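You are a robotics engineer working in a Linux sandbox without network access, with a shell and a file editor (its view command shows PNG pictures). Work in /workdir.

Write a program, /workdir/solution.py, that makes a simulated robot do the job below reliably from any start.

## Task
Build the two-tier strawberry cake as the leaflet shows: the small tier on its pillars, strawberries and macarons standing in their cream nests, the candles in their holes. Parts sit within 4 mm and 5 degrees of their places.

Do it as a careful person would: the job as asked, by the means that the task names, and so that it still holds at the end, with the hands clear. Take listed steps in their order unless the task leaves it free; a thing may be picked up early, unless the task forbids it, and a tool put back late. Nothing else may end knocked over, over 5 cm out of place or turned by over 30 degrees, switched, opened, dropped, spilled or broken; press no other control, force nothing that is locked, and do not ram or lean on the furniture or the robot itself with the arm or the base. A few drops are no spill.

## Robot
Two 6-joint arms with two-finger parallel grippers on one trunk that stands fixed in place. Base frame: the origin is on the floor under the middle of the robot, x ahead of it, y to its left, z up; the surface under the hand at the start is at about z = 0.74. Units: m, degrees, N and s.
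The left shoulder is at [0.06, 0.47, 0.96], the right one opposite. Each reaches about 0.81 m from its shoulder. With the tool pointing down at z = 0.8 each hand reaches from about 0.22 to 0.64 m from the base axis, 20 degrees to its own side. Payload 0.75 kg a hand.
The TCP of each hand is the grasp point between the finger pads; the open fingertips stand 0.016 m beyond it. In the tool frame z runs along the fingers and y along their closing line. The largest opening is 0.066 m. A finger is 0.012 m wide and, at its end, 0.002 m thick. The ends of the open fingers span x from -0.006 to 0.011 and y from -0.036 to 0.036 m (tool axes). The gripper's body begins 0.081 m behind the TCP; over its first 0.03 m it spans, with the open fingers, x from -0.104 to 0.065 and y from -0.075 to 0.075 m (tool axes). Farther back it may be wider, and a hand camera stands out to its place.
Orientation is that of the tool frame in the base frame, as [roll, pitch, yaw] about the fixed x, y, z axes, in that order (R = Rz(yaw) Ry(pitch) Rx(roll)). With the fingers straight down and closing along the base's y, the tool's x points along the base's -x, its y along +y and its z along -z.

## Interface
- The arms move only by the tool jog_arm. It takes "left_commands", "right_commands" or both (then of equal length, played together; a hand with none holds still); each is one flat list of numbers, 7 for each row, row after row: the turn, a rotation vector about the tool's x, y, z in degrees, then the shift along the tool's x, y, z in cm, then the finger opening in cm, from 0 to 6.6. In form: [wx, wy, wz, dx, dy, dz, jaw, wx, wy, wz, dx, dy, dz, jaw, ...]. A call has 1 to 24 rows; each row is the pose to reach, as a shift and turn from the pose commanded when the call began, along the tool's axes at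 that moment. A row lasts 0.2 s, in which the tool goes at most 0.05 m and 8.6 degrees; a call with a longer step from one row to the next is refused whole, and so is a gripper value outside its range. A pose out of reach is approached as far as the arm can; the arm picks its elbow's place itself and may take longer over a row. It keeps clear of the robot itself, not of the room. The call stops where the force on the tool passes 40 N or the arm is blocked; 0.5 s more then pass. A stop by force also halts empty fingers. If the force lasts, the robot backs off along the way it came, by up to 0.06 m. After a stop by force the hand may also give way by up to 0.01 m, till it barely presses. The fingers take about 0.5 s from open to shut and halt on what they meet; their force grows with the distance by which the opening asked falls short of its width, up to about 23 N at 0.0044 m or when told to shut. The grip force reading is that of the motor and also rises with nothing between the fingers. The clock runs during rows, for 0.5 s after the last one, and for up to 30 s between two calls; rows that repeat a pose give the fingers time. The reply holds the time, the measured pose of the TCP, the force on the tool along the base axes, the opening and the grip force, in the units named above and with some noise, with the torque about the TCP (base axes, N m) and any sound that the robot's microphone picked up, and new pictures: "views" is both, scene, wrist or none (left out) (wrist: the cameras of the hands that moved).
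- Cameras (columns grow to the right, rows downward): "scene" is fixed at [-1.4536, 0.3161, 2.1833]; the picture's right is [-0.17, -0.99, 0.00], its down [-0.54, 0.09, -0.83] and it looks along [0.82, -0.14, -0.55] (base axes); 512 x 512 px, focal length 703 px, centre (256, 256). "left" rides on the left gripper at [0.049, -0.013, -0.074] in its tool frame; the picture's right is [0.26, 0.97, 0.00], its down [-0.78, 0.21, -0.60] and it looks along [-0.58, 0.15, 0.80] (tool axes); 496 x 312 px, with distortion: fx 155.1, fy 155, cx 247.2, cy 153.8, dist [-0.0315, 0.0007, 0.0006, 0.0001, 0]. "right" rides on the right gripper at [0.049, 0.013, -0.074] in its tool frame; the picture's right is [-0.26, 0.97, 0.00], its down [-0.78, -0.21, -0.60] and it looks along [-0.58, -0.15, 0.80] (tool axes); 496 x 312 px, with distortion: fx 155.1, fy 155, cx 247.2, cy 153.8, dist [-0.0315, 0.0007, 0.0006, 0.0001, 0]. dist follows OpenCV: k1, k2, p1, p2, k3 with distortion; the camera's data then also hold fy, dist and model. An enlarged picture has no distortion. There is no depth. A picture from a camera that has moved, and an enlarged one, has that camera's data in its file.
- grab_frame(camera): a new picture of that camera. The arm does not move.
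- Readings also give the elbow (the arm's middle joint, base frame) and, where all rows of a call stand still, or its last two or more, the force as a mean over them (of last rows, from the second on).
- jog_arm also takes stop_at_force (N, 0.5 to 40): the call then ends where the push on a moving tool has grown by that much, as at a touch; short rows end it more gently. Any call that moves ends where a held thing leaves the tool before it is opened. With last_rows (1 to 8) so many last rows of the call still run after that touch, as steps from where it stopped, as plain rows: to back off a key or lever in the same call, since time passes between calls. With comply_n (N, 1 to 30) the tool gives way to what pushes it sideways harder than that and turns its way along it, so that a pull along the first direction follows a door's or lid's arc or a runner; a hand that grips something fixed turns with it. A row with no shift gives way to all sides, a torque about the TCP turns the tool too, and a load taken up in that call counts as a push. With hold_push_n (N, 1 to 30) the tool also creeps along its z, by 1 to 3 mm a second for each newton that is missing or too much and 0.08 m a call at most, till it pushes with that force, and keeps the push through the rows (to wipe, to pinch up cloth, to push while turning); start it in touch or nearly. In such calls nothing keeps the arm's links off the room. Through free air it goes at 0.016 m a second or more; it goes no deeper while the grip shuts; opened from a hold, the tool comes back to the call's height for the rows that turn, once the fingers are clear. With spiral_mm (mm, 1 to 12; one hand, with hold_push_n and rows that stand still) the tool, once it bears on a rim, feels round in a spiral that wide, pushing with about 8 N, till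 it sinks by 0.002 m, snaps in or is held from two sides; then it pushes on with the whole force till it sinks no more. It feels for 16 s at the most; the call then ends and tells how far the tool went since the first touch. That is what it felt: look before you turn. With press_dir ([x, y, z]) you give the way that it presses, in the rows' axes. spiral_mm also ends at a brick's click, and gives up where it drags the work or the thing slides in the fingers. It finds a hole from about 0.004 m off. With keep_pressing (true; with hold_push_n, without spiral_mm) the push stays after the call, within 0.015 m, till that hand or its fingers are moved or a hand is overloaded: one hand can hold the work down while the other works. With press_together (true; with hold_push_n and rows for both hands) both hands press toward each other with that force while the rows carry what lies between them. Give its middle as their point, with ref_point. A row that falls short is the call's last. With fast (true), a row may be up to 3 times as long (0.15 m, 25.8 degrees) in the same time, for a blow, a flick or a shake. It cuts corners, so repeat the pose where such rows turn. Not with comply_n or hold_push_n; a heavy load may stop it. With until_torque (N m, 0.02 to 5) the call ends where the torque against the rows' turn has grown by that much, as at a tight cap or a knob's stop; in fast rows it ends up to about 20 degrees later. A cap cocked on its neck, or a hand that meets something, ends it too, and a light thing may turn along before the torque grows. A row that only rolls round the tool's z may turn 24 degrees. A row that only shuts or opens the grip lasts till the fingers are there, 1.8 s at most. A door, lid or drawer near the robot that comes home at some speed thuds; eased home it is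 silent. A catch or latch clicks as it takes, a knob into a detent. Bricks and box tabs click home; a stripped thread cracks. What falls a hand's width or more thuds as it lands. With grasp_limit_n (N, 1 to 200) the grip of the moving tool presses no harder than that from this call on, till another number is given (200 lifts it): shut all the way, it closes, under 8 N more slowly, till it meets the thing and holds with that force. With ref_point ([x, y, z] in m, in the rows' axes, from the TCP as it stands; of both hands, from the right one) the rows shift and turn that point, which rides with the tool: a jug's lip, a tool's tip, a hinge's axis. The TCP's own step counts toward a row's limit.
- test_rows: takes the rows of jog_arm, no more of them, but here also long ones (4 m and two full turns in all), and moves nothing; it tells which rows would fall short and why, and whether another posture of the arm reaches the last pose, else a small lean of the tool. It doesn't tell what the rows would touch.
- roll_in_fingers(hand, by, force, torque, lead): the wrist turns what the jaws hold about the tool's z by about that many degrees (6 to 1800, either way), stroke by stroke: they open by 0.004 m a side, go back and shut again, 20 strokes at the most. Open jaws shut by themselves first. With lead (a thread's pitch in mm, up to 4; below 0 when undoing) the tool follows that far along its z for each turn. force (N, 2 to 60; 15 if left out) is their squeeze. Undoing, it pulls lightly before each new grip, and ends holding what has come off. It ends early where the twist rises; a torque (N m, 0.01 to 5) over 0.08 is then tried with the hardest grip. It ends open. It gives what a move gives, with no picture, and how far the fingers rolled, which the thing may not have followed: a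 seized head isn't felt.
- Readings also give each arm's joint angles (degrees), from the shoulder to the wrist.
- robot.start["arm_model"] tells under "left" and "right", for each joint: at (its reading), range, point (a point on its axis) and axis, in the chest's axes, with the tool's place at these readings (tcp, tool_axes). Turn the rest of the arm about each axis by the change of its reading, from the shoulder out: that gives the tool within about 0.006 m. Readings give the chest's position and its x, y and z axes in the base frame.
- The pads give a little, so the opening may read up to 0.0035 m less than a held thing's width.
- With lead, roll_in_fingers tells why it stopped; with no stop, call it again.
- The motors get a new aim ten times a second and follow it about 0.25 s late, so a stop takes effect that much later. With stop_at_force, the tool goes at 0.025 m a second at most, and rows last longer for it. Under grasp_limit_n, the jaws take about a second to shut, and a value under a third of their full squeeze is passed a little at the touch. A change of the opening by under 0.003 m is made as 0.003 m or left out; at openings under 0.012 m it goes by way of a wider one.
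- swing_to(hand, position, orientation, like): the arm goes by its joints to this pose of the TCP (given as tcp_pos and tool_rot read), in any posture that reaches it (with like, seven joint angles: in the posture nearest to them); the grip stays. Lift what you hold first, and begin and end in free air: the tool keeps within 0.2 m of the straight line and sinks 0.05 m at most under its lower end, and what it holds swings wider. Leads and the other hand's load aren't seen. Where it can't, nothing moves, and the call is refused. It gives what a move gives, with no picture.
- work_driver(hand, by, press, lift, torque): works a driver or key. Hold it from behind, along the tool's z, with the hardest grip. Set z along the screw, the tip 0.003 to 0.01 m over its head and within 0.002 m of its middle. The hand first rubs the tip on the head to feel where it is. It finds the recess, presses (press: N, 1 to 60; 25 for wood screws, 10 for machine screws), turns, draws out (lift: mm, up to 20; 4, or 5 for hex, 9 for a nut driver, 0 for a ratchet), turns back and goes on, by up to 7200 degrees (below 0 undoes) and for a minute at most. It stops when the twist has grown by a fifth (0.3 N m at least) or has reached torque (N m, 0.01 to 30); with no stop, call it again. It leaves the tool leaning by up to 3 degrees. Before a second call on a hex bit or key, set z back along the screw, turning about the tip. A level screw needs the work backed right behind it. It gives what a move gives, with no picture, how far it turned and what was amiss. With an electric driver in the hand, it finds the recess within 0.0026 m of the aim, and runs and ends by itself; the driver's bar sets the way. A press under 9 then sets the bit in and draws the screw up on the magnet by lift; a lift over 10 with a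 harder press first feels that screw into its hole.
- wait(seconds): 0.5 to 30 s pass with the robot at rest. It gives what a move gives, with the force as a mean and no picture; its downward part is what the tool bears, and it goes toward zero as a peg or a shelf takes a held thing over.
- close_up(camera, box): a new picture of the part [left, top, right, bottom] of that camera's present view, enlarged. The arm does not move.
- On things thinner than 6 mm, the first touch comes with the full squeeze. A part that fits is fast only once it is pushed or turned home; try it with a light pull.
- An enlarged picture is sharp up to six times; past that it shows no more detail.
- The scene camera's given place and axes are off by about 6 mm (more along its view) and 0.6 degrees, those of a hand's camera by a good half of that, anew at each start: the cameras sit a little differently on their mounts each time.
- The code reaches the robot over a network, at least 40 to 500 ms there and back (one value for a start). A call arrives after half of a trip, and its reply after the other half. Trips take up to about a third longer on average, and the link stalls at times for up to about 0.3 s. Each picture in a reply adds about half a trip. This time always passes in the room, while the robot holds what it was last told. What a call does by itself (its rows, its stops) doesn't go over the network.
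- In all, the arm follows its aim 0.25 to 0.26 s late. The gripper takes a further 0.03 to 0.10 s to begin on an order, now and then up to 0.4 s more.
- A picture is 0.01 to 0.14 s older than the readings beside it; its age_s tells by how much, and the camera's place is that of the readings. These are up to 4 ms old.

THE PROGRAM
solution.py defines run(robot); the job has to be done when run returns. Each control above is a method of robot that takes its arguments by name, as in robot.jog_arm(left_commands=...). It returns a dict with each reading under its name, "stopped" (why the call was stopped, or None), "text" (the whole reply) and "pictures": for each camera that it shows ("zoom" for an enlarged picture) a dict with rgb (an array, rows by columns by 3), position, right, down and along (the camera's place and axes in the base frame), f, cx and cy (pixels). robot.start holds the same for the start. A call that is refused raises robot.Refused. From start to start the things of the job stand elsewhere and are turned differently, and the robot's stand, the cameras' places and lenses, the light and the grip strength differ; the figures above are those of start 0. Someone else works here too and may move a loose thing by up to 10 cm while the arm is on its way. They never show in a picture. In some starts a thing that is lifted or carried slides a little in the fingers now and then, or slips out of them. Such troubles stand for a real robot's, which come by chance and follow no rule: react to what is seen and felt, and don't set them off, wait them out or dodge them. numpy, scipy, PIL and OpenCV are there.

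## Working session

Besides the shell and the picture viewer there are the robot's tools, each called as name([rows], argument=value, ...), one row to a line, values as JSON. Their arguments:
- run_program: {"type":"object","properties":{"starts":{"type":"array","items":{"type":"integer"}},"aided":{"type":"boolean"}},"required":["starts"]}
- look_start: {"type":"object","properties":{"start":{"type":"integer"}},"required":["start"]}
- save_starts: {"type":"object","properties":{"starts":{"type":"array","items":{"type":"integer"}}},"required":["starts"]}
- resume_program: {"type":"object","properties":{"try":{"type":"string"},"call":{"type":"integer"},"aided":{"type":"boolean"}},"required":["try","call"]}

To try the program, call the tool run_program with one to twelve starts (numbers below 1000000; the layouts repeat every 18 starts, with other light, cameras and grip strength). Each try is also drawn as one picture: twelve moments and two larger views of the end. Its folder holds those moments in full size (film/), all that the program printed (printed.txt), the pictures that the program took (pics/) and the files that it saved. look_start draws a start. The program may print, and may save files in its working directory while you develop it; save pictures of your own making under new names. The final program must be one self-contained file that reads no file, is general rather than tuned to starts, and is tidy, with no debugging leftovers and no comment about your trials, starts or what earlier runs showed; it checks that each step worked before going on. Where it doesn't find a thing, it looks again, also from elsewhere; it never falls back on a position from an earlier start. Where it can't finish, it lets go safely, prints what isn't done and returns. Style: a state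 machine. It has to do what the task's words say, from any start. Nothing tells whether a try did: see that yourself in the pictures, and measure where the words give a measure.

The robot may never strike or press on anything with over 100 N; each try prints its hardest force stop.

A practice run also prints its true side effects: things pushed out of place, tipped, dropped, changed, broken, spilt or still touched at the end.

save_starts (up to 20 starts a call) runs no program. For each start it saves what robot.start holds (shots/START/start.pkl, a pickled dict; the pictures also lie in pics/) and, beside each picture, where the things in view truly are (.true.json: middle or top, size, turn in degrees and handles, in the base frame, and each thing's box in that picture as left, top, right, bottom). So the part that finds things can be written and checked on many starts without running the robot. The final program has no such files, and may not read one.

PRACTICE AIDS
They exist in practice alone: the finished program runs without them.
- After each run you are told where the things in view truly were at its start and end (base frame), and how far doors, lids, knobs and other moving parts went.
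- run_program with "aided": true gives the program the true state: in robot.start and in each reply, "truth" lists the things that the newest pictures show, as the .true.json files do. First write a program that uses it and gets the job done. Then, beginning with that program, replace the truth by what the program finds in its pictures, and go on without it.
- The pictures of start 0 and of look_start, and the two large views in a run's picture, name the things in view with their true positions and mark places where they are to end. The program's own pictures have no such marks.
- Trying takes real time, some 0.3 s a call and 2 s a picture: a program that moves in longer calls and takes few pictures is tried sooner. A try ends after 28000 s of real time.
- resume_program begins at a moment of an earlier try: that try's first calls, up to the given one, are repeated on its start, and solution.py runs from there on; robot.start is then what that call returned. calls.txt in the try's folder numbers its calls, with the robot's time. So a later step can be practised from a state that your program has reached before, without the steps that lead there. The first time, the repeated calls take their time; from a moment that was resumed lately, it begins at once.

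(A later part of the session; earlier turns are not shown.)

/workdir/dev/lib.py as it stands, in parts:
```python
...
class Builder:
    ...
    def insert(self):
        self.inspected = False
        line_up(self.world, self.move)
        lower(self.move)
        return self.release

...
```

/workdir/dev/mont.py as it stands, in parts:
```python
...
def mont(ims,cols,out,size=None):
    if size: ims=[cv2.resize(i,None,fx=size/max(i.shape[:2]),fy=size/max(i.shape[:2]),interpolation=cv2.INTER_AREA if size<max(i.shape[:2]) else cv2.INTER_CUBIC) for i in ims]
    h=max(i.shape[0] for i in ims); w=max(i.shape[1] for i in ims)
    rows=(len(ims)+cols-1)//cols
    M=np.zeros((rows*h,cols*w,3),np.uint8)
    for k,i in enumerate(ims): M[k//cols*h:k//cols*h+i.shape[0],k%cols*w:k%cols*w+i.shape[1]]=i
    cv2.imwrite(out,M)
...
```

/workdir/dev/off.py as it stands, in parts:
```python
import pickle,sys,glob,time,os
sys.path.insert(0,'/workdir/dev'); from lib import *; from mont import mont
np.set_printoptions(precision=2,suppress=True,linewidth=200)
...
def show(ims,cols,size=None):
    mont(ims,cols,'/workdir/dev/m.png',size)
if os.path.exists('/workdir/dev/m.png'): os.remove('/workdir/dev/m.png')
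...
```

run_program(starts=[180,181,182,183,184,185,186,187,188,189])

```text
start 180: the program ran to its end; ended at 2109 s after 1046 calls; force stops 0; side effects: none; picture: runs/056_start180/film.png
truly, at the start (base frame, m): large cake tier middle [0.545, 0.018, 0.781], turned -92.0 degrees; small cake tier middle [0.382, -0.251, 0.774], turned -52.0 degrees; cake pillar middle [0.578, -0.243, 0.798], turned -82.0 degrees; cake pillar middle [0.585, -0.295, 0.798], turned -82.0 degrees; cake pillar middle [0.593, -0.346, 0.798], turned -82.0 degrees; cake pillar middle [0.6, -0.398, 0.798], turned -82.0 degrees; birthday candle middle [0.525, -0.237, 0.788], turned -82.0 degrees; birthday candle middle [0.531, -0.282, 0.788], turned -82.0 degrees; birthday candle middle [0.537, -0.328, 0.788], turned -82.0 degrees; birthday candle middle [0.544, -0.373, 0.788], turned -82.0 degrees; birthday candle middle [0.55, -0.419, 0.788], turned -82.0 degrees; hulled strawberry middle [0.284, 0.008, 0.759], turned -70.0 degrees; hulled strawberry middle [0.505, 0.239, 0.767], turned 152.0 degrees; hulled strawberry middle [0.692, 0.319, 0.759], turned -104.0 degrees; hulled strawberry middle [0.314, 0.123, 0.759], turned 47.0 degrees; hulled strawberry middle [0.684, 0.242, 0.759], turned 104.0 degrees
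truly, at the end (base frame, m): large cake tier middle [0.512, 0.031, 0.781], turned -93.0 degrees; small cake tier middle [0.512, 0.031, 0.892], turned -92.0 degrees; cake pillar middle [0.544, 0.06, 0.818], turned 15.0 degrees; cake pillar middle [0.483, 0.063, 0.818], turned -14.0 degrees; cake pillar middle [0.48, 0.002, 0.818], turned -37.0 degrees; cake pillar middle [0.541, -0.001, 0.818], turned -14.0 degrees; birthday candle middle [0.527, 0.07, 0.942], turned 38.0 degrees; birthday candle middle [0.554, 0.03, 0.942], turned 49.0 degrees; birthday candle middle [0.48, 0.057, 0.942], turned 18.0 degrees; birthday candle middle [0.524, -0.01, 0.942], turned 27.0 degrees; birthday candle middle [0.477, 0.007, 0.942], turned 7.0 degrees; hulled strawberry middle [0.568, -0.032, 0.835], turned -154.0 degrees; hulled strawberry middle [0.449, -0.026, 0.835], turned 113.0 degrees; hulled strawberry middle [0.513, 0.031, 0.939], turned -146.0 degrees; hulled strawberry middle [0.574, 0.087, 0.835], turned -130.0 degrees; hulled strawberry middle [0.455, 0.093, 0.835], turned 83.0 degrees
insert: the macaron cannot be made out in the left hand
The cake is built.

start 181: the program ran to its end; ended at 2731 s after 1474 calls; force stops 0; side effects: none; picture: runs/056_start181/film.png
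truly, at the start (base frame, m): large cake tier middle [0.546, -0.052, 0.781], turned -88.0 degrees; small cake tier middle [0.38, -0.361, 0.774], turned -150.0 degrees; cake pillar middle [0.639, -0.255, 0.798], turned -91.0 degrees; cake pillar middle [0.639, -0.307, 0.798], turned -91.0 degrees; cake pillar middle [0.638, -0.359, 0.798], turned -91.0 degrees; cake pillar middle [0.637, -0.411, 0.798], turned -91.0 degrees; birthday candle middle [0.588, -0.24, 0.788], turned -91.0 degrees; birthday candle middle [0.587, -0.286, 0.788], turned -91.0 degrees; birthday candle middle [0.586, -0.332, 0.788], turned -91.0 degrees; birthday candle middle [0.585, -0.378, 0.788], turned -91.0 degrees; birthday candle middle [0.585, -0.424, 0.788], turned -91.0 degrees; hulled strawberry middle [0.721, 0.278, 0.759], turned -52.0 degrees; hulled strawberry middle [0.644, 0.381, 0.759], turned -78.0 degrees; hulled strawberry middle [0.325, -0.043, 0.759], turned -151.0 degrees; hulled strawberry middle [0.289, 0.304, 0.759], turned -52.0 degrees; hulled strawberry middle [0.445, 0.088, 0.754], turned -176.0 degrees
truly, at the end (base frame, m): large cake tier middle [0.515, -0.055, 0.781], turned -84.0 degrees; small cake tier middle [0.515, -0.055, 0.892], turned -84.0 degrees; cake pillar middle [0.541, -0.022, 0.818], turned -50.0 degrees; cake pillar middle [0.548, -0.082, 0.818], turned -60.0 degrees; cake pillar middle [0.481, -0.028, 0.818], turned -50.0 degrees; cake pillar middle [0.488, -0.089, 0.818], turned -50.0 degrees; birthday candle middle [0.523, -0.015, 0.942], turned -45.0 degrees; birthday candle middle [0.556, -0.051, 0.942], turned -34.0 degrees; birthday candle middle [0.478, -0.035, 0.942], turned -61.0 degrees; birthday candle middle [0.532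, -0.094, 0.942], turned -66.0 degrees; birthday candle middle [0.483, -0.084, 0.942], turned -60.0 degrees; hulled strawberry middle [0.515, -0.056, 0.939], turned -56.0 degrees; hulled strawberry middle [0.449, -0.003, 0.835], turned -116.0 degrees; hulled strawberry middle [0.581, -0.108, 0.835], turned -12.0 degrees; hulled strawberry middle [0.568, 0.01, 0.835], turned 104.0 degrees; hulled strawberry middle [0.462, -0.122, 0.835], turned -46.0 degrees
insert: the strawberry cannot be made out in the left hand
insert: the macaron cannot be made out in the left hand
carry_tier: a move ended early: stopped in row 14 (left hand): the held thing left the tool; the commanded pose is now the measured one
carry_tier: a move ended early: stopped in row 11 (left hand): the held thing left the tool; the commanded pose is now the measured one
carry_tier: a move ended early: stopped in row 14 (left hand): the held thing left the tool; the commanded pose is now the measured one
insert: the candle could not be lined up with its seat
The cake is built.

start 182: the program ran to its end; ended at 2415 s after 1083 calls; force stops 0; side effects: none; picture: runs/056_start182/film.png
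truly, at the start (base frame, m): large cake tier middle [0.551, 0.06, 0.781], turned -89.0 degrees; small cake tier middle [0.417, -0.315, 0.774], turned 168.0 degrees; cake pillar middle [0.634, -0.16, 0.798], turned -94.0 degrees; cake pillar middle [0.63, -0.212, 0.798], turned -94.0 degrees; cake pillar middle [0.626, -0.264, 0.798], turned -94.0 degrees; cake pillar middle [0.622, -0.316, 0.798], turned -94.0 degrees; birthday candle middle [0.583, -0.142, 0.788], turned -94.0 degrees; birthday candle middle [0.58, -0.188, 0.788], turned -94.0 degrees; birthday candle middle [0.576, -0.234, 0.788], turned -94.0 degrees; birthday candle middle [0.573, -0.28, 0.788], turned -94.0 degrees; birthday candle middle [0.569, -0.326, 0.788], turned -94.0 degrees; hulled strawberry middle [0.658, 0.256, 0.759], turned 38.0 degrees; hulled strawberry middle [0.343, 0.127, 0.759], turned 118.0 degrees; hulled strawberry middle [0.354, -0.05, 0.759], turned 96.0 degrees; hulled strawberry middle [0.556, 0.498, 0.759], turned -2.0 degrees; hulled strawberry middle [0.436, 0.298, 0.767], turned 118.0 degrees
truly, at the end (base frame, m): large cake tier middle [0.52, 0.043, 0.781], turned -90.0 degrees; small cake tier middle [0.521, 0.042, 0.892], turned -89.0 degrees; cake pillar middle [0.551, 0.073, 0.818], turned -10.0 degrees; cake pillar middle [0.49, 0.073, 0.818], turned 12.0 degrees; cake pillar middle [0.551, 0.012, 0.818], turned -146.0 degrees; cake pillar middle [0.49, 0.012, 0.818], turned -33.0 degrees; birthday candle middle [0.534, 0.082, 0.942], turned -49.0 degrees; birthday candle middle [0.564, 0.042, 0.942], turned -8.0 degrees; birthday candle middle [0.487, 0.067, 0.942], turned 17.0 degrees; birthday candle middle [0.535, 0.002, 0.942], turned -140.0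 degrees; birthday candle middle [0.488, 0.017, 0.942], turned -27.0 degrees; hulled strawberry middle [0.522, 0.043, 0.939], turned -5.0 degrees; hulled strawberry middle [0.58, 0.103, 0.835], turned -67.0 degrees; hulled strawberry middle [0.581, -0.016, 0.835], turned -10.0 degrees; hulled strawberry middle [0.461, 0.103, 0.835], turned 91.0 degrees; hulled strawberry middle [0.461, -0.017, 0.835], turned -29.0 degrees
slide_tier: a move ended early: stopped in row 14 (right hand): the held thing left the tool; the commanded pose is now the measured one
The cake is built.

start 183: the program ran to its end; ended at 2643 s after 1120 calls; force stops 0; side effects: none; picture: runs/056_start183/film.png
truly, at the start (base frame, m): large cake tier middle [0.56, -0.012, 0.781], turned -91.0 degrees; small cake tier middle [0.352, -0.297, 0.774], turned -117.0 degrees; cake pillar middle [0.652, -0.262, 0.798], turned -100.0 degrees; cake pillar middle [0.643, -0.313, 0.798], turned -100.0 degrees; cake pillar middle [0.634, -0.364, 0.798], turned -100.0 degrees; cake pillar middle [0.625, -0.415, 0.798], turned -100.0 degrees; birthday candle middle [0.603, -0.239, 0.788], turned -100.0 degrees; birthday candle middle [0.595, -0.284, 0.788], turned -100.0 degrees; birthday candle middle [0.587, -0.329, 0.788], turned -100.0 degrees; birthday candle middle [0.579, -0.375, 0.788], turned -100.0 degrees; birthday candle middle [0.571, -0.42, 0.788], turned -100.0 degrees; hulled strawberry middle [0.354, 0.166, 0.759], turned -144.0 degrees; hulled strawberry middle [0.511, 0.184, 0.767], turned -163.0 degrees; hulled strawberry middle [0.284, 0.386, 0.759], turned -62.0 degrees; hulled strawberry middle [0.578, 0.177, 0.759], turned -99.0 degrees; hulled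 strawberry middle [0.385, -0.022, 0.759], turned -114.0 degrees
truly, at the end (base frame, m): large cake tier middle [0.527, -0.034, 0.781], turned -86.0 degrees; small cake tier middle [0.528, -0.034, 0.892], turned -86.0 degrees; cake pillar middle [0.555, -0.001, 0.818], turned -7.0 degrees; cake pillar middle [0.56, -0.062, 0.818], turned -52.0 degrees; cake pillar middle [0.495, -0.006, 0.818], turned -38.0 degrees; cake pillar middle [0.499, -0.066, 0.818], turned -51.0 degrees; birthday candle middle [0.537, 0.007, 0.942], turned -50.0 degrees; birthday candle middle [0.57, -0.031, 0.942], turned -47.0 degrees; birthday candle middle [0.492, -0.011, 0.942], turned -38.0 degrees; birthday candle middle [0.544, -0.073, 0.942], turned -39.0 degrees; birthday candle middle [0.496, -0.061, 0.942], turned 1.0 degrees; hulled strawberry middle [0.582, 0.031, 0.835], turned 104.0 degrees; hulled strawberry middle [0.472, -0.098, 0.835], turned -75.0 degrees; hulled strawberry middle [0.528, -0.033, 0.939], turned 62.0 degrees; hulled strawberry middle [0.463, 0.02, 0.835], turned -110.0 degrees; hulled strawberry middle [0.591, -0.088, 0.835], turned -19.0 degrees
reach: the strawberry is not where it was
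insert: the macaron cannot be made out in the left hand
insert: the macaron cannot be made out in the right hand
The cake is built.

start 184: the program ran to its end; ended at 2207 s after 1124 calls; force stops 0; side effects: none; picture: runs/056_start184/film.png
truly, at the start (base frame, m): large cake tier middle [0.527, -0.034, 0.781], turned 177.0 degrees; small cake tier middle [0.416, -0.326, 0.774], turned -178.0 degrees; cake pillar middle [0.662, -0.247, 0.798], turned -95.0 degrees; cake pillar middle [0.658, -0.298, 0.798], turned -95.0 degrees; cake pillar middle [0.653, -0.35, 0.798], turned -95.0 degrees; cake pillar middle [0.648, -0.402, 0.798], turned -95.0 degrees; birthday candle middle [0.612, -0.228, 0.788], turned -95.0 degrees; birthday candle middle [0.608, -0.274, 0.788], turned -95.0 degrees; birthday candle middle [0.604, -0.32, 0.788], turned -95.0 degrees; birthday candle middle [0.595, -0.411, 0.788], turned -95.0 degrees; hulled strawberry middle [0.471, 0.242, 0.767], turned -147.0 degrees; hulled strawberry middle [0.632, 0.392, 0.759], turned -146.0 degrees; hulled strawberry middle [0.313, 0.365, 0.759], turned -84.0 degrees; hulled strawberry middle [0.45, 0.375, 0.759], turned 108.0 degrees; hulled strawberry middle [0.273, 0.137, 0.759], turned -65.0 degrees; pistachio macaron middle [0.587, 0.304, 0.764], turned 0.0 degrees
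truly, at the end (base frame, m): large cake tier middle [0.496, -0.055, 0.781], turned 176.0 degrees; small cake tier middle [0.497, -0.055, 0.892], turned -94.0 degrees; cake pillar middle [0.464, -0.083, 0.818], turned -76.0 degrees; cake pillar middle [0.525, -0.087, 0.818], turned -60.0 degrees; cake pillar middle [0.468, -0.023, 0.818], turned -41.0 degrees; birthday candle middle [0.513, -0.016, 0.942], turned -68.0 degrees; birthday candle middle [0.539, -0.058, 0.942], turned -63.0 degrees; birthday candle middle [0.465, -0.028, 0.942], turned -62.0 degrees; birthday candle middle [0.461, -0.078, 0.942], turned -63.0 degrees; birthday candle middle [0.507, -0.096, 0.942], turned -68.0 degrees; hulled strawberry middle [0.498, -0.055, 0.939], turned -81.0 degrees; hulled strawberry middle [0.44, 0.009, 0.835], turned 165.0 degrees; hulled strawberry middle [0.56, 0.001, 0.835], turned 41.0 degrees; hulled strawberry middle [0.432, -0.111, 0.835], turned -33.0 degrees; hulled strawberry middle [0.552, -0.118, 0.835], turned -101.0 degrees; pistachio macaron middle [0.49, -0.143, 0.834], turned 176.0 degrees
The cake is built.

start 185: the program ran to its end; ended at 2186 s after 1128 calls; force stops 0; side effects: none; picture: runs/056_start185/film.png
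truly, at the start (base frame, m): large cake tier middle [0.536, -0.054, 0.781], turned -90.0 degrees; small cake tier middle [0.441, -0.285, 0.774], turned 1.0 degrees; cake pillar middle [0.664, -0.288, 0.798], turned -89.0 degrees; cake pillar middle [0.665, -0.34, 0.798], turned -89.0 degrees; cake pillar middle [0.667, -0.392, 0.798], turned -89.0 degrees; cake pillar middle [0.668, -0.444, 0.798], turned -89.0 degrees; birthday candle middle [0.612, -0.275, 0.788], turned -89.0 degrees; birthday candle middle [0.613, -0.321, 0.788], turned -89.0 degrees; birthday candle middle [0.614, -0.367, 0.788], turned -89.0 degrees; birthday candle middle [0.615, -0.413, 0.788], turned -89.0 degrees; birthday candle middle [0.616, -0.459, 0.788], turned -89.0 degrees; hulled strawberry middle [0.342, 0.383, 0.759], turned 131.0 degrees; hulled strawberry middle [0.319, -0.012, 0.759], turned -58.0 degrees; hulled strawberry middle [0.335, 0.204, 0.759], turned 118.0 degrees; hulled strawberry middle [0.657, 0.226, 0.759], turned -119.0 degrees; hulled strawberry middle [0.26, 0.266, 0.759], turned -109.0 degrees
truly, at the end (base frame, m): large cake tier middle [0.504, -0.047, 0.781], turned -90.0 degrees; small cake tier middle [0.504, -0.047, 0.892], turned -90.0 degrees; cake pillar middle [0.534, -0.017, 0.818], turned -39.0 degrees; cake pillar middle [0.534, -0.077, 0.818], turned -57.0 degrees; cake pillar middle [0.474, -0.077, 0.818], turned -57.0 degrees; cake pillar middle [0.474, -0.016, 0.818], turned -35.0 degrees; birthday candle middle [0.518, -0.007, 0.942], turned -33.0 degrees; birthday candle middle [0.547, -0.047, 0.942], turned -49.0 degrees; birthday candle middle [0.471, -0.023, 0.942], turned -58.0 degrees; birthday candle middle [0.517, -0.087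, 0.942], turned -56.0 degrees; birthday candle middle [0.471, -0.072, 0.942], turned -63.0 degrees; hulled strawberry middle [0.444, 0.012, 0.835], turned -147.0 degrees; hulled strawberry middle [0.564, -0.108, 0.835], turned -87.0 degrees; hulled strawberry middle [0.444, -0.108, 0.835], turned -50.0 degrees; hulled strawberry middle [0.505, -0.046, 0.939], turned -130.0 degrees; hulled strawberry middle [0.565, 0.012, 0.835], turned 44.0 degrees
reach: the strawberry is not where it was
The cake is built.

start 186: the program ran to its end; ended at 2468 s after 1120 calls; force stops 0; side effects: none; picture: runs/056_start186/film.png
truly, at the start (base frame, m): large cake tier middle [0.434, -0.007, 0.781], turned -93.0 degrees; small cake tier middle [0.43, -0.303, 0.774], turned -157.0 degrees; cake pillar middle [0.624, -0.229, 0.798], turned -91.0 degrees; cake pillar middle [0.624, -0.281, 0.798], turned -91.0 degrees; cake pillar middle [0.623, -0.333, 0.798], turned -91.0 degrees; cake pillar middle [0.623, -0.385, 0.798], turned -91.0 degrees; birthday candle middle [0.573, -0.215, 0.788], turned -91.0 degrees; birthday candle middle [0.572, -0.261, 0.788], turned -91.0 degrees; birthday candle middle [0.572, -0.307, 0.788], turned -91.0 degrees; birthday candle middle [0.571, -0.353, 0.788], turned -91.0 degrees; birthday candle middle [0.571, -0.399, 0.788], turned -91.0 degrees; hulled strawberry middle [0.324, 0.399, 0.759], turned -176.0 degrees; hulled strawberry middle [0.392, 0.136, 0.754], turned 165.0 degrees; hulled strawberry middle [0.625, 0.417, 0.759], turned -60.0 degrees; hulled strawberry middle [0.533, 0.409, 0.759], turned 120.0 degrees; hulled strawberry middle [0.649, 0.272, 0.759], turned 12.0 degrees
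truly, at the end (base frame, m): large cake tier middle [0.435, -0.007, 0.781], turned -94.0 degrees; small cake tier middle [0.435, -0.007, 0.892], turned -93.0 degrees; cake pillar middle [0.467, 0.022, 0.818], turned -58.0 degrees; cake pillar middle [0.403, -0.035, 0.818], turned -60.0 degrees; cake pillar middle [0.463, -0.039, 0.818], turned -59.0 degrees; cake pillar middle [0.406, 0.025, 0.818], turned -37.0 degrees; birthday candle middle [0.45, 0.032, 0.942], turned -48.0 degrees; birthday candle middle [0.477, -0.01, 0.942], turned -39.0 degrees; birthday candle middle [0.402, 0.019, 0.942], turned -51.0 degrees; birthday candle middle [0.446, -0.048, 0.942], turned -61.0 degrees; birthday candle middle [0.4, -0.03, 0.942], turned -11.0 degrees; hulled strawberry middle [0.378, 0.056, 0.835], turned 147.0 degrees; hulled strawberry middle [0.435, -0.006, 0.939], turned 166.0 degrees; hulled strawberry middle [0.371, -0.064, 0.835], turned -69.0 degrees; hulled strawberry middle [0.498, 0.05, 0.835], turned 11.0 degrees; hulled strawberry middle [0.491, -0.071, 0.835], turned 9.0 degrees
take_tier: the small tier is not where it was
slide_tier: a move ended early: stopped in row 15 (right hand): the held thing left the tool; the commanded pose is now the measured one
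slide_tier: a move ended early: stopped in row 16 (right hand): the held thing left the tool; the commanded pose is now the measured one
The cake is built.

start 187: the program ran to its end; ended at 1838 s after 1016 calls; force stops 0; side effects: none; picture: runs/056_start187/film.png
truly, at the start (base frame, m): large cake tier middle [0.461, 0.056, 0.781], turned -172.0 degrees; small cake tier middle [0.347, -0.235, 0.774], turned -48.0 degrees; cake pillar middle [0.634, -0.187, 0.798], turned -78.0 degrees; cake pillar middle [0.644, -0.238, 0.798], turned -78.0 degrees; cake pillar middle [0.655, -0.289, 0.798], turned -78.0 degrees; cake pillar middle [0.665, -0.339, 0.798], turned -78.0 degrees; hulled strawberry middle [0.397, 0.512, 0.759], turned 148.0 degrees; hulled strawberry middle [0.655, 0.288, 0.759], turned -41.0 degrees; hulled strawberry middle [0.757, 0.385, 0.759], turned -62.0 degrees; hulled strawberry middle [0.29, 0.346, 0.759], turned 141.0 degrees; hulled strawberry middle [0.454, 0.408, 0.767], turned -158.0 degrees; pistachio macaron middle [0.586, 0.408, 0.764], turned -30.0 degrees; pistachio macaron middle [0.587, 0.356, 0.764], turned -30.0 degrees; pistachio macaron middle [0.587, 0.304, 0.764], turned -30.0 degrees; pistachio macaron middle [0.587, 0.252, 0.764], turned -30.0 degrees; cocoa tin middle [0.532, -0.47, 0.804], turned -90.0 degrees
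truly, at the end (base frame, m): large cake tier middle [0.461, 0.056, 0.781], turned -172.0 degrees; small cake tier middle [0.461, 0.056, 0.892], turned -82.0 degrees; cake pillar middle [0.487, 0.09, 0.818], turned -26.0 degrees; cake pillar middle [0.495, 0.03, 0.818], turned -48.0 degrees; cake pillar middle [0.427, 0.082, 0.818], turned -48.0 degrees; cake pillar middle [0.435, 0.022, 0.818], turned -26.0 degrees; birthday candle middle [0.469, 0.098, 0.942], turned 24.0 degrees; birthday candle middle [0.503, 0.061, 0.942], turned 26.0 degrees; birthday candle middle [0.425, 0.076, 0.942], turned -16.0 degrees; birthday candle middle [0.48, 0.018, 0.942], turned -25.0 degrees; birthday candle middle [0.432, 0.027, 0.942], turned 12.0 degrees; hulled strawberry middle [0.513, 0.124, 0.835], turned 34.0 degrees; hulled strawberry middle [0.393, 0.108, 0.835], turned -28.0 degrees; hulled strawberry middle [0.462, 0.057, 0.939], turned -93.0 degrees; hulled strawberry middle [0.41, -0.011, 0.835], turned -135.0 degrees; hulled strawberry middle [0.529, 0.006, 0.835], turned 118.0 degrees
The cake is built.

start 188: the program ran to its end; ended at 2533 s after 1196 calls; force stops 0; side effects: none; picture: runs/056_start188/film.png
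truly, at the start (base frame, m): large cake tier middle [0.546, -0.045, 0.781], turned -90.0 degrees; small cake tier middle [0.399, -0.343, 0.774], turned 151.0 degrees; cake pillar middle [0.628, -0.249, 0.798], turned -84.0 degrees; cake pillar middle [0.634, -0.301, 0.798], turned -84.0 degrees; cake pillar middle [0.64, -0.352, 0.798], turned -84.0 degrees; cake pillar middle [0.645, -0.404, 0.798], turned -84.0 degrees; birthday candle middle [0.575, -0.241, 0.788], turned -84.0 degrees; birthday candle middle [0.58, -0.287, 0.788], turned -84.0 degrees; birthday candle middle [0.585, -0.332, 0.788], turned -84.0 degrees; birthday candle middle [0.59, -0.378, 0.788], turned -84.0 degrees; birthday candle middle [0.595, -0.424, 0.788], turned -84.0 degrees; hulled strawberry middle [0.327, -0.028, 0.759], turned -99.0 degrees; hulled strawberry middle [0.414, 0.315, 0.767], turned 36.0 degrees; hulled strawberry middle [0.351, 0.211, 0.759], turned -53.0 degrees; hulled strawberry middle [0.656, 0.127, 0.759], turned 30.0 degrees; pistachio macaron middle [0.597, 0.308, 0.764], turned -16.0 degrees
truly, at the end (base frame, m): large cake tier middle [0.513, -0.029, 0.781], turned -87.0 degrees; small cake tier middle [0.512, -0.029, 0.892], turned -87.0 degrees; cake pillar middle [0.541, 0.003, 0.818], turned -32.0 degrees; cake pillar middle [0.544, -0.057, 0.818], turned -54.0 degrees; cake pillar middle [0.484, -0.061, 0.818], turned -53.0 degrees; cake pillar middle [0.481, 0.0, 0.818], turned -54.0 degrees; birthday candle middle [0.524, 0.011, 0.942], turned -30.0 degrees; birthday candle middle [0.555, -0.027, 0.942], turned 1.0 degrees; birthday candle middle [0.477, -0.005, 0.942], turned -21.0 degrees; birthday candle middle [0.528, -0.068, 0.942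], turned -62.0 degrees; birthday candle middle [0.48, -0.055, 0.942], turned -50.0 degrees; hulled strawberry middle [0.45, 0.028, 0.835], turned -111.0 degrees; hulled strawberry middle [0.575, -0.086, 0.835], turned -125.0 degrees; hulled strawberry middle [0.57, 0.033, 0.835], turned 130.0 degrees; hulled strawberry middle [0.455, -0.092, 0.835], turned 140.0 degrees; hulled strawberry middle [0.513, -0.029, 0.939], turned 11.0 degrees
insert: the macaron cannot be made out in the left hand
The cake is built.

start 189: the program ran to its end; ended at 2379 s after 1188 calls; force stops 0; side effects: none; picture: runs/056_start189/film.png
truly, at the start (base frame, m): large cake tier middle [0.545, -0.058, 0.781], turned -96.0 degrees; small cake tier middle [0.41, -0.318, 0.774], turned 160.0 degrees; cake pillar middle [0.607, -0.27, 0.798], turned -74.0 degrees; cake pillar middle [0.622, -0.32, 0.798], turned -74.0 degrees; cake pillar middle [0.636, -0.37, 0.798], turned -74.0 degrees; cake pillar middle [0.651, -0.42, 0.798], turned -74.0 degrees; birthday candle middle [0.553, -0.271, 0.788], turned -74.0 degrees; birthday candle middle [0.566, -0.315, 0.788], turned -74.0 degrees; birthday candle middle [0.579, -0.359, 0.788], turned -74.0 degrees; birthday candle middle [0.592, -0.404, 0.788], turned -74.0 degrees; birthday candle middle [0.605, -0.448, 0.788], turned -74.0 degrees; hulled strawberry middle [0.656, 0.215, 0.759], turned 81.0 degrees; hulled strawberry middle [0.514, 0.162, 0.767], turned 97.0 degrees; hulled strawberry middle [0.472, 0.219, 0.767], turned 117.0 degrees; hulled strawberry middle [0.671, 0.315, 0.759], turned -42.0 degrees; hulled strawberry middle [0.27, 0.221, 0.759], turned 65.0 degrees
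truly, at the end (base frame, m): large cake tier middle [0.514, -0.042, 0.781], turned -94.0 degrees; small cake tier middle [0.514, -0.042, 0.892], turned -94.0 degrees; cake pillar middle [0.486, -0.009, 0.818], turned -38.0 degrees; cake pillar middle [0.542, -0.074, 0.818], turned -37.0 degrees; cake pillar middle [0.482, -0.07, 0.818], turned -37.0 degrees; birthday candle middle [0.53, -0.003, 0.942], turned 15.0 degrees; birthday candle middle [0.556, -0.045, 0.942], turned 16.0 degrees; birthday candle middle [0.524, -0.083, 0.942], turned -44.0 degrees; birthday candle middle [0.482, -0.015, 0.942], turned -29.0 degrees; birthday candle middle [0.479, -0.064, 0.942], turned -60.0 degrees; hulled strawberry middle [0.46, 0.023, 0.835], turned 57.0 degrees; hulled strawberry middle [0.58, 0.013, 0.835], turned -16.0 degrees; hulled strawberry middle [0.451, -0.097, 0.835], turned 11.0 degrees; hulled strawberry middle [0.515, -0.041, 0.939], turned -105.0 degrees; hulled strawberry middle [0.57, -0.106, 0.835], turned 60.0 degrees; pistachio macaron middle [0.603, -0.049, 0.834], turned 86.0 degrees
The cake is built.
```

```bash
cd /workdir; ls runs/056_start181; ls runs/056_start181/film; cmp solution.py dev/final_a.py && echo same; python3 -c "
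from PIL import Image
print(Image.open('runs/056_start181/film.png').size)"; cat dev/mont.py
```

```text
calls.txt
film
film.png
pics
printed.txt
solution.py
00_0s.png
01_56s.png
02_118s.png
03_264s.png
04_410s.png
05_632s.png
06_870s.png
07_1074s.png
08_1327s.png
09_1810s.png
10_2230s.png
11_2731s.png
same
(1280, 1000)
import sys, cv2, numpy as np
def mont(ims,cols,out,size=None):
    if size: ims=[cv2.resize(i,None,fx=size/max(i.shape[:2]),fy=size/max(i.shape[:2]),interpolation=cv2.INTER_AREA if size<max(i.shape[:2]) else cv2.INTER_CUBIC) for i in ims]
    h=max(i.shape[0] for i in ims); w=max(i.shape[1] for i in ims)
    rows=(len(ims)+cols-1)//cols
    M=np.zeros((rows*h,cols*w,3),np.uint8)
    for k,i in enumerate(ims): M[k//cols*h:k//cols*h+i.shape[0],k%cols*w:k%cols*w+i.shape[1]]=i
    cv2.imwrite(out,M)
if __name__=='__main__':
    import os
    if os.path.exists('dev/m.png'): os.remove('dev/m.png')
    cols=int(sys.argv[1]); size=int(sys.argv[2]); ims=[]
    for f in sys.argv[3:]:
        i=cv2.imread(f); cv2.putText(i,f.split('/')[-1][:-4],(3,12),0,0.45,(0,255,255),1); ims.append(i)
    mont(ims,cols,'dev/m.png',size or None)
```

View /workdir/runs/056_start181/film.png

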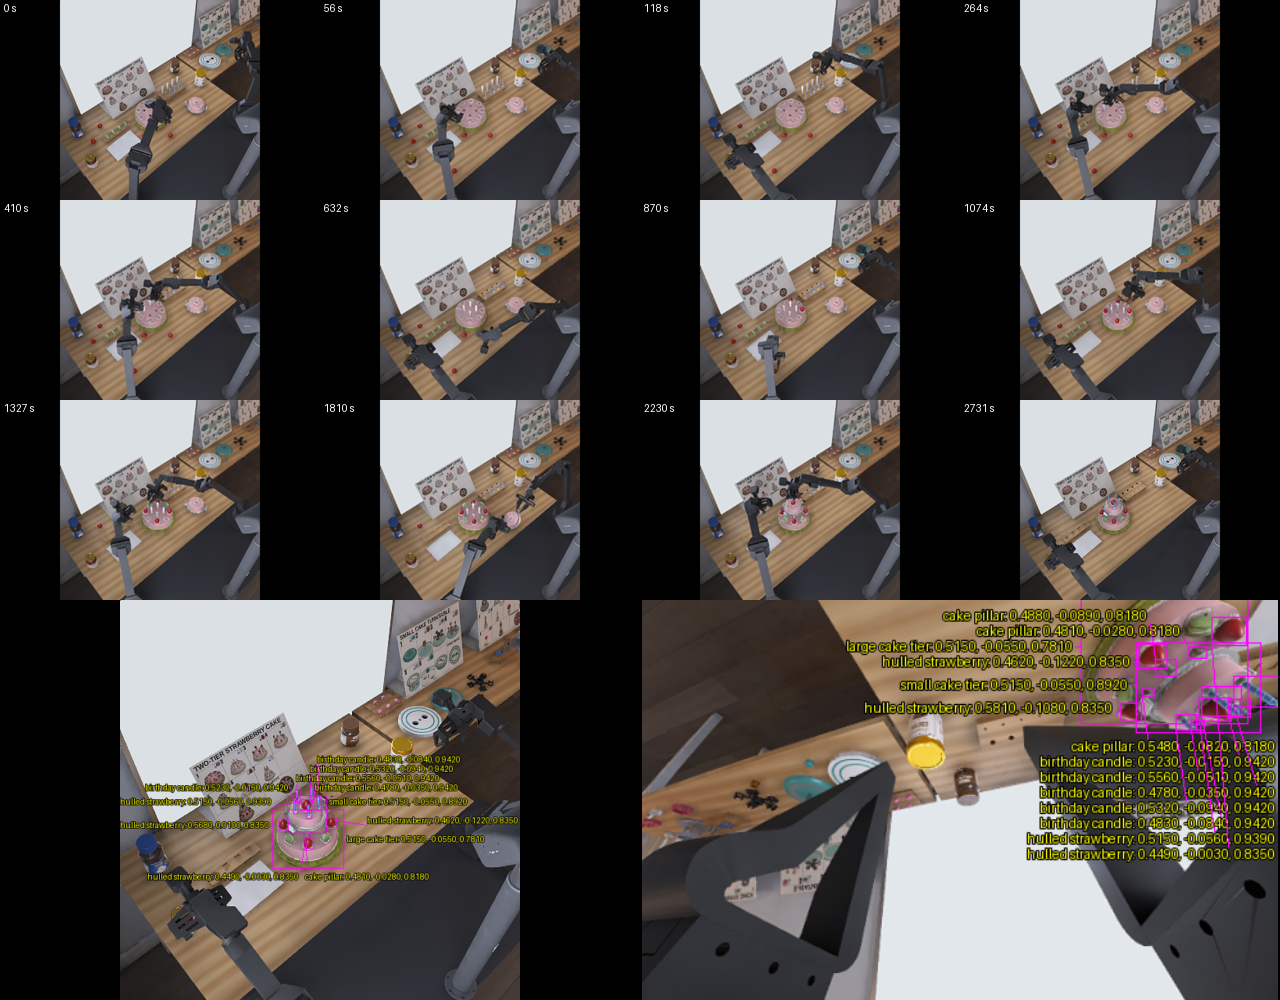

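```bash
cd /workdir; ls runs/056_start181/pics | wc -l; ls runs/056_start181/pics | tail -8; tail -30 runs/056_start181/calls.txt | cut -c1-140; cat runs/056_start181/pics/$(ls runs/056_start181/pics | grep json | tail -1) | head -c 700
```

```text
1190
993_zoom.json
993_zoom.png
994_zoom.json
994_zoom.png
998_zoom.json
998_zoom.png
999_zoom.json
999_zoom.png
1445 2674.8 s close_up
1446 2680.3 s jog_arm
1447 2681.7 s jog_arm
1448 2681.7 s close_up
1449 2681.8 s close_up
1450 2688.4 s jog_arm
1451 2689.4 s jog_arm
1452 2693.4 s jog_arm
1453 2693.5 s close_up
1454 2693.6 s close_up
1455 2698.1 s jog_arm
1456 2698.2 s close_up
1457 2698.3 s close_up
1458 2700.7 s jog_arm
1459 2703.1 s jog_arm
1460 2703.2 s close_up
1461 2703.3 s close_up
1462 2708.6 s jog_arm
1463 2712.0 s jog_arm
1464 2712.1 s close_up
1465 2712.2 s close_up
1466 2714.6 s jog_arm
1467 2717.0 s jog_arm
1468 2717.0 s close_up
1469 2717.1 s close_up
1470 2722.3 s jog_arm
1471 2726.3 s jog_arm
1472 2726.4 s close_up
1473 2726.4 s close_up
1474 2730.5 s jog_arm
{"position": [0.4206, -0.2727, 0.9779], "right": [-0.2947, 0.8489, 0.4386], "down": [0.4632, -0.2746, 0.8426], "along": [0.8358, 0.4515, -0.3123], "f": 379.4, "cx": 90.8, "cy": 404.4, "age_s": 0.038}
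```

```bash
cd /workdir; cat > dev/endpics.py <<'P'
# usage: endpics.py RUN START...   montage of the final inspection pictures
import sys,glob,re,cv2,os,numpy as np
sys.path.insert(0,'/workdir/dev'); from mont import mont
run=int(sys.argv[1]); ims=[]
for s in sys.argv[2:]:
    d=f'/workdir/runs/{run:03d}_start{s}'
    n=sorted(int(os.path.basename(f).split('_')[0]) for f in glob.glob(d+'/pics/*_zoom.png'))
    groups=[]
    for k in n:
        if groups and k==groups[-1][-1]+1: groups[-1].append(k)
        else: groups.append([k])
    big=[g for g in groups if len(g)>=4][-4:]
    for g in big:
        im=cv2.imread(f'{d}/pics/{g[0]:03d}_zoom.png'); cv2.putText(im,f'{s}:{g[0]}',(3,14),0,.5,(0,255,255),1); ims.append(im)
if os.path.exists('/workdir/dev/m.png'): os.remove('/workdir/dev/m.png')
mont(ims,4,'/workdir/dev/m.png',440)
P
python3 dev/endpics.py 56 180 181 182 183 184
```

```text
(no output)
```

View /workdir/dev/m.png

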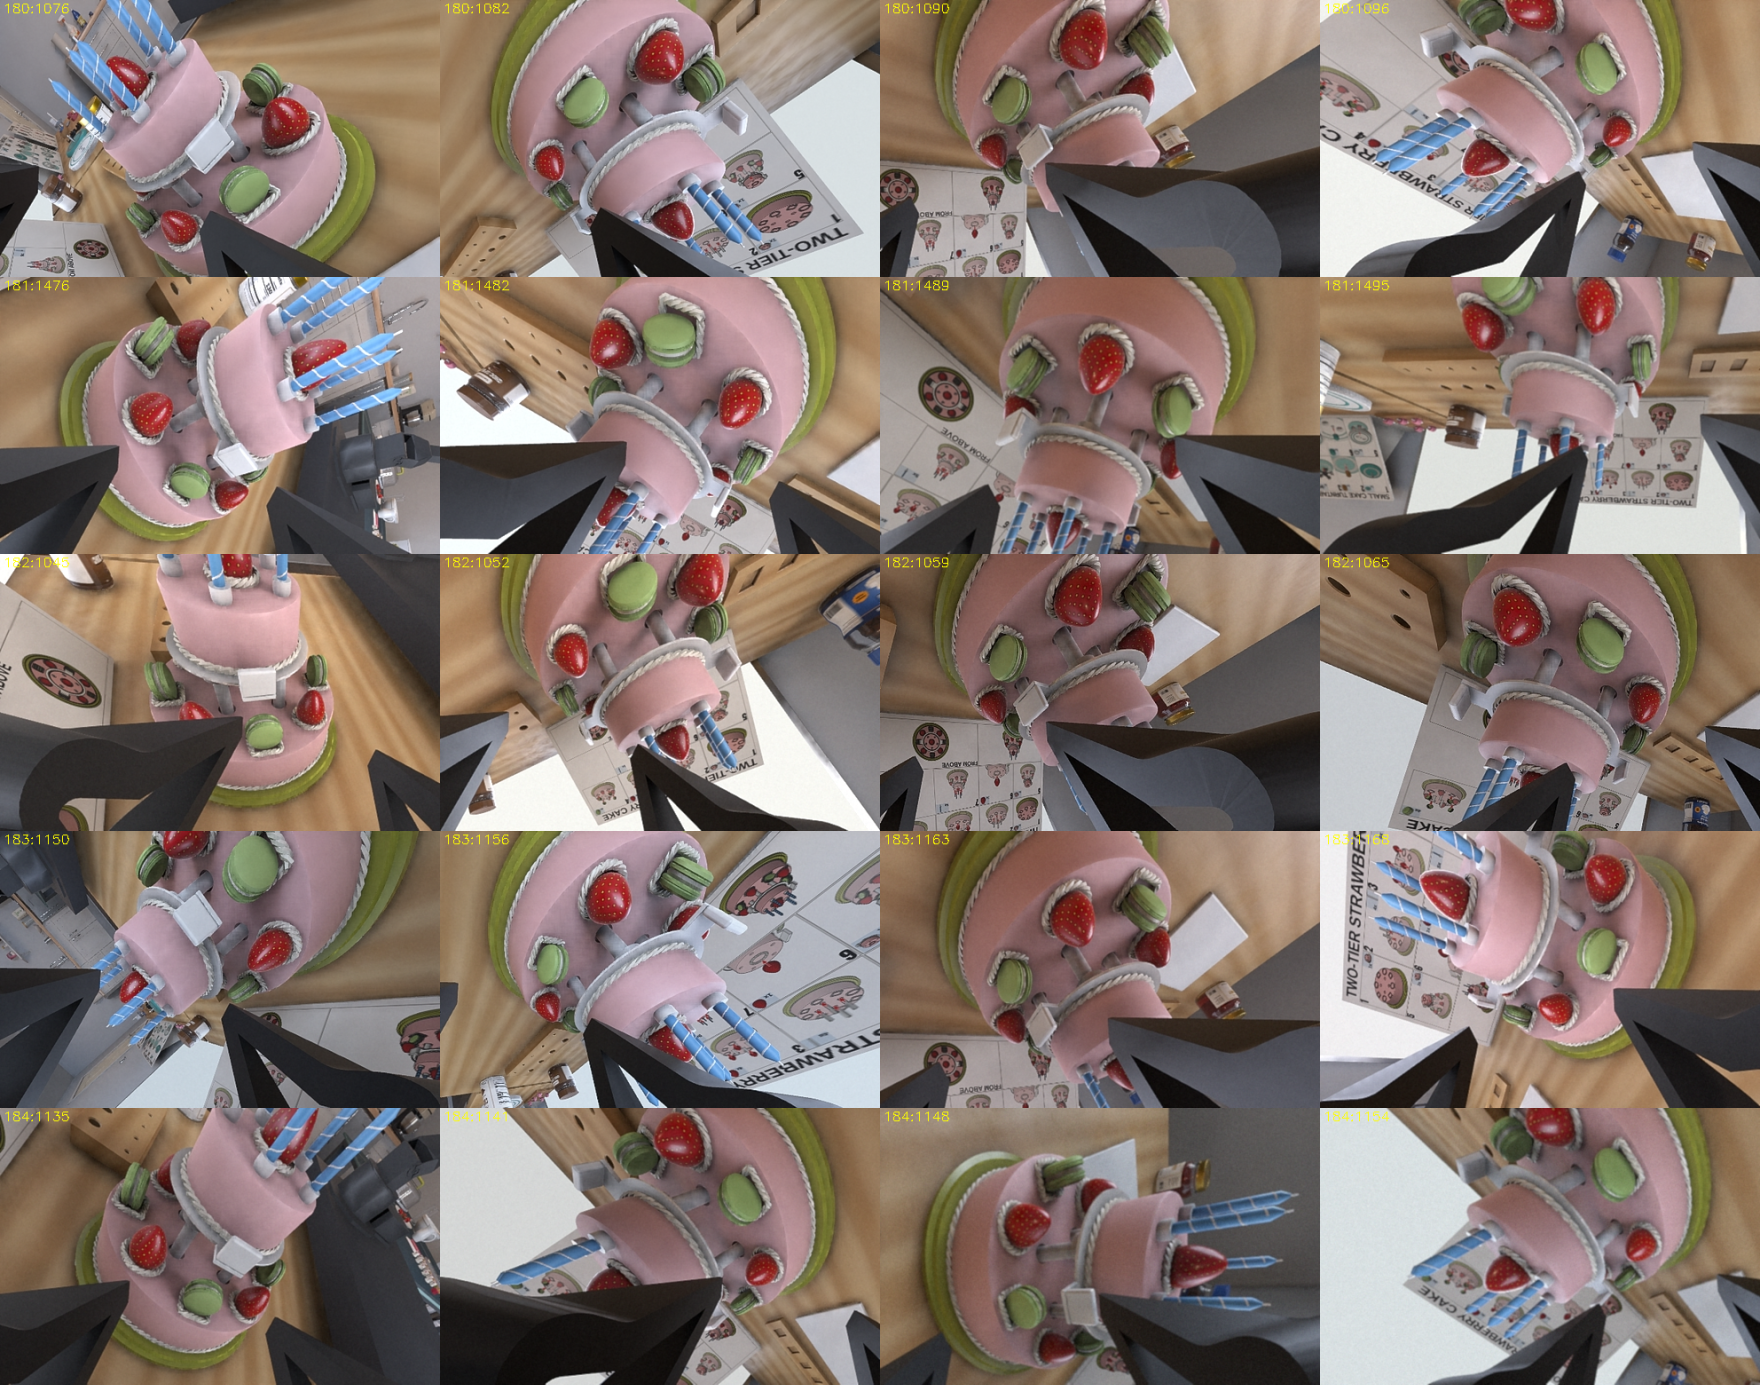

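```bash
cd /workdir; python3 dev/endpics.py 56 185 186 187 188 189; cat dev/v.py | head -40; cat dev/devtools.py | head -90; cat dev/e0.py
```

```text
# final check of a run from the truth in the logs: worst offsets per kind
from off import *
import re
run=int(sys.argv[1])
for d in sorted(glob.glob(f'/workdir/runs/{run:03d}_start*')):
    st=d.split('start')[1]; seen=[]
    f=open(d+'/log.pkl','rb')
    while True:
        try: e=pickle.load(f)
        except Exception: break
        if e[0]=='call' and e[4].get('truth'): seen.append(e[4]['truth'])
    cake=[t for T in seen for t in T if 'large' in t['name']][-1]; c=np.array(cake['centre']); last={}
    for T in seen[::-1]:
        k=[t for t in T if 'large' in t['name']]
        if k and norm(np.array(k[0]['centre'])-c)>.0015: break
        for t in T:
            p=np.array(t['centre'])-c
            if norm(p[:2])<.11 and 'large' not in t['name']: last.setdefault((t['name'],round(((heading(p)-cake['yaw'])%360)/ (45 if 'candle' not in t['name'] else 18))%(8 if 'candle' not in t['name'] else 20) if norm(p[:2])>.02 else -1),t)
    out={}
    for (n,k),t in last.items(): out.setdefault(n.split()[-1],[]).append((t.get('tilt'),round((t['yaw']-cake['yaw']+45)%90-45) if 'maca' in n or 'tier' in n else ''))
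    print(st,{n:' '.join(f'{a}/{b}' if b!='' else str(a) for a,b in v) for n,v in out.items()})
import pickle, time, traceback, io, os, glob
np.set_printoptions(precision=1,suppress=True,linewidth=200)
LOG=open('dbg.txt','w'); PK=open('log.pkl','wb'); RB=None; RESUME=None; STOP=None; SAVED={}
def dbg(*a): print(*a,file=LOG,flush=True)
def keep(*x): pickle.dump(x,PK); PK.flush()
def pack(v):
    if id(v.rgb) not in SAVED: SAVED.clear(); SAVED[id(v.rgb)]=(v.rgb,cv2.imencode('.jpg',np.uint8(np.clip(v.rgb*150,0,255)),[cv2.IMWRITE_JPEG_QUALITY,98,cv2.IMWRITE_JPEG_SAMPLING_FACTOR,cv2.IMWRITE_JPEG_SAMPLING_FACTOR_444])[1])
    return dict(rgb=SAVED[id(v.rgb)][1],clear=cv2.imencode('.png',v.clear)[1],f=v.f,centre=v.centre,camera=v.camera)
def mm(p): return '(%d,%d,%d)'%tuple(np.round(np.asarray(p)*1000))
def D(T): return '(%d,%d,%d°)'%(T[0,3]*1000,T[1,3]*1000,heading(T[:3,0]))
def true_error(w,part):
    T=truth(RB.truth,'small' if part.shape is SMALL_TIER else part.shape.name); tier=part.seat.tier
    c=truth(RB.truth,'large' if tier is w.cake else 'small')
    if T and c:
        base=np.array(c[0]['centre'])+(.035 if tier is w.cake else .027)*Z
        want=base+apply(part.seat.pose,[part.shape.middle])[0]-place_of(tier.pose)
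        t=min(T,key=lambda t:norm(t['centre']-want)); dbg('   TRUE',(t['centre']-want)*1000,t.get('tilt'),(t['yaw']-c[0]['yaw']+45)%90-45 if part.shape is SMALL_TIER else '')
def note(what,*a):
    n=RB.calls if RB else 0
    if what=='STATE':
        b,name=a; w=b.world; m=b.move; h=b.haul; t=RB.last.get('time_s')
        if name=='choose':
            checkpoint(b,str(n))
            if STOP and STOP(b): raise SystemExit
            if m and m.part.seat and m.part in w.things: true_error(w,m.part)
        elif name=='reach': dbg(f'MOVE [{n}] t{t:.0f}',m.part.shape.name,m.arm.name,'c%.1f'%m.cost,mm(m.part.middle),'->',mm(m.seat.entry),'tilt %d/%d'%(angle_between(axis_of(m.part_pose@m.pick),-Z),angle_between(axis_of(m.seat.pose@m.place),-Z)),'' if m.seat.tier else 'STAGE')
        elif name=='take_tier': dbg(f'HAUL [{n}] t{t:.0f}',h.tier.shape.name,'c%.1f'%h.cost,*[D(T) for T in h.way],'seat' if h.seat else '',[(x.arm.name,round(angle_between(axis_of(x.part_pose@x.pick),-Z))) for x in h.holds])
        elif name not in('grasp','carry','insert','release','check','slide_tier','carry_tier','leave_tier'): dbg(f'>{name} [{n}] t{t:.0f}')
        if name=='finish':
            for p in w.things:
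                if p.seat and RB.truth: true_error(w,p)
    elif what=='views': keep('views',n,[pack(v) for v in a[0]])
    elif what=='found':
        p=a[0]; T=truth(RB.truth0+list(RB.truth),p.shape.name); dbg(f' [{n}] found',p.shape.name,mm(p.middle),'home' if p.at_home else 'tilt %d'%angle_between(axis_of(p.pose),Z),'err %d'%(min(norm(t['centre']-p.middle) for t in T)*1000) if T else '')
    elif what=='TROUBLE': dbg(f'TROUBLE [{n}]',*a,[f'{f.name}' for f in traceback.extract_tb(a[1].__traceback__)][1:])
    elif a and isinstance(a[0],Fit):
        f=a[0]; fr=a[2] if len(a)>2 else shift(apply(a[1],[f.shape.middle])[0]); d=as_nudge(invert(fr)@f.pose@invert(a[1])@fr)
        dbg(f' [{n}]',what,'sup %.2f'%f.support,f.shown.astype(int),f.matched.astype(int),d.round(1))
        keep('fit',n,what,f.shape.name,f.pose,a[1],[pack(v) for v in f.views])
    else: dbg(f' [{n}]',what,*[np.round(x,4) if isinstance(x,float) else x for x in a if not(isinstance(x,np.ndarray) and x.ndim>1)])
_fi=Fit.__init__
def _init(s,shape,guess,views,*a,**k): _fi(s,shape,guess,views,*a,**k); s.shape=shape; s.views=views
Fit.__init__=_init
class Rec:
    def __init__(s,robot):
        s.r=robot; s.T={}; s.start=robot.start; s.Refused=robot.Refused; s.last=robot.start; s.calls=0; s.truth=[]; s.truth0=list(robot.start.get('truth',[]))
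    def __getattr__(s,n):
        def f(**k):
            t=time.time(); s.calls+=1; r=getattr(s.r,n)(**k); s.T[n]=s.T.get(n,0)+np.array([1,time.time()-t])
            keep('call',s.calls,n,k,{x:y for x,y in r.items() if x!='pictures'})
            if 'time_s' in r: s.last=r
            if r.get('truth'): s.truth=r['truth']
            if r.get('stopped') or any(x in r['text'].lower() for x in ('thud','click','crack','heard','sound')): dbg('   !!',s.calls,n,r.get('stopped'),[l for l in r['text'].split('\n') if any(x in l.lower() for x in ('thud','click','crack','heard','sound'))])
            return r
        return f
def _ids():
    G=globals(); ids={id(v):k for k,v in G.items() if isinstance(v,(Solid,Block,Rec)) or (isinstance(v,type) and v.__module__==Arm.__module__)}
    ids.update({id(p.rack):k+'.rack' for k,p in G.items() if isinstance(p,Part) and p.rack}); return ids
def checkpoint(obj,name):
    ids=_ids(); import gzip
    class P(pickle.Pickler):
        def persistent_id(s,o): return ids.get(id(o))
    tr,obj.trouble=obj.trouble,None
    with gzip.open(f'cp_{name}.pkl','wb',1) as f: P(f).dump((RB.calls,obj))
    obj.trouble=tr
def restore(path):
    import gzip
    class U(pickle.Unpickler):
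        def persistent_load(s,k): return eval(k,globals())
    RB.calls,obj=U((gzip.open if open(path,'rb').read(2)==b'\x1f\x8b' else open)(path,'rb')).load(); return obj
def truth(r,name): return [t for t in r if name in t['name']]
def run(robot):
    global RB
    RB=rb=Rec(robot); t0=time.time()
    try:
        if robot.start['time_s']>5:
            b=RESUME(rb) if callable(RESUME) else next(restore(p) for p,t in RESUME if abs(t-robot.start['time_s'])<.6)
            cal=Builder.calibrate; Builder.calibrate=lambda s:setattr(Builder,'calibrate',cal) or s.choose
        else: b=Builder(rb)
        b.run()
    except SystemExit: pass
    except Exception: dbg(traceback.format_exc()); print(traceback.format_exc()[-200:])
    dbg('real',round(time.time()-t0),'cpu',round(time.process_time()),'sim',rb.last.get('time_s'),rb.T); LOG.close()
MOST_TROUBLES=22
```

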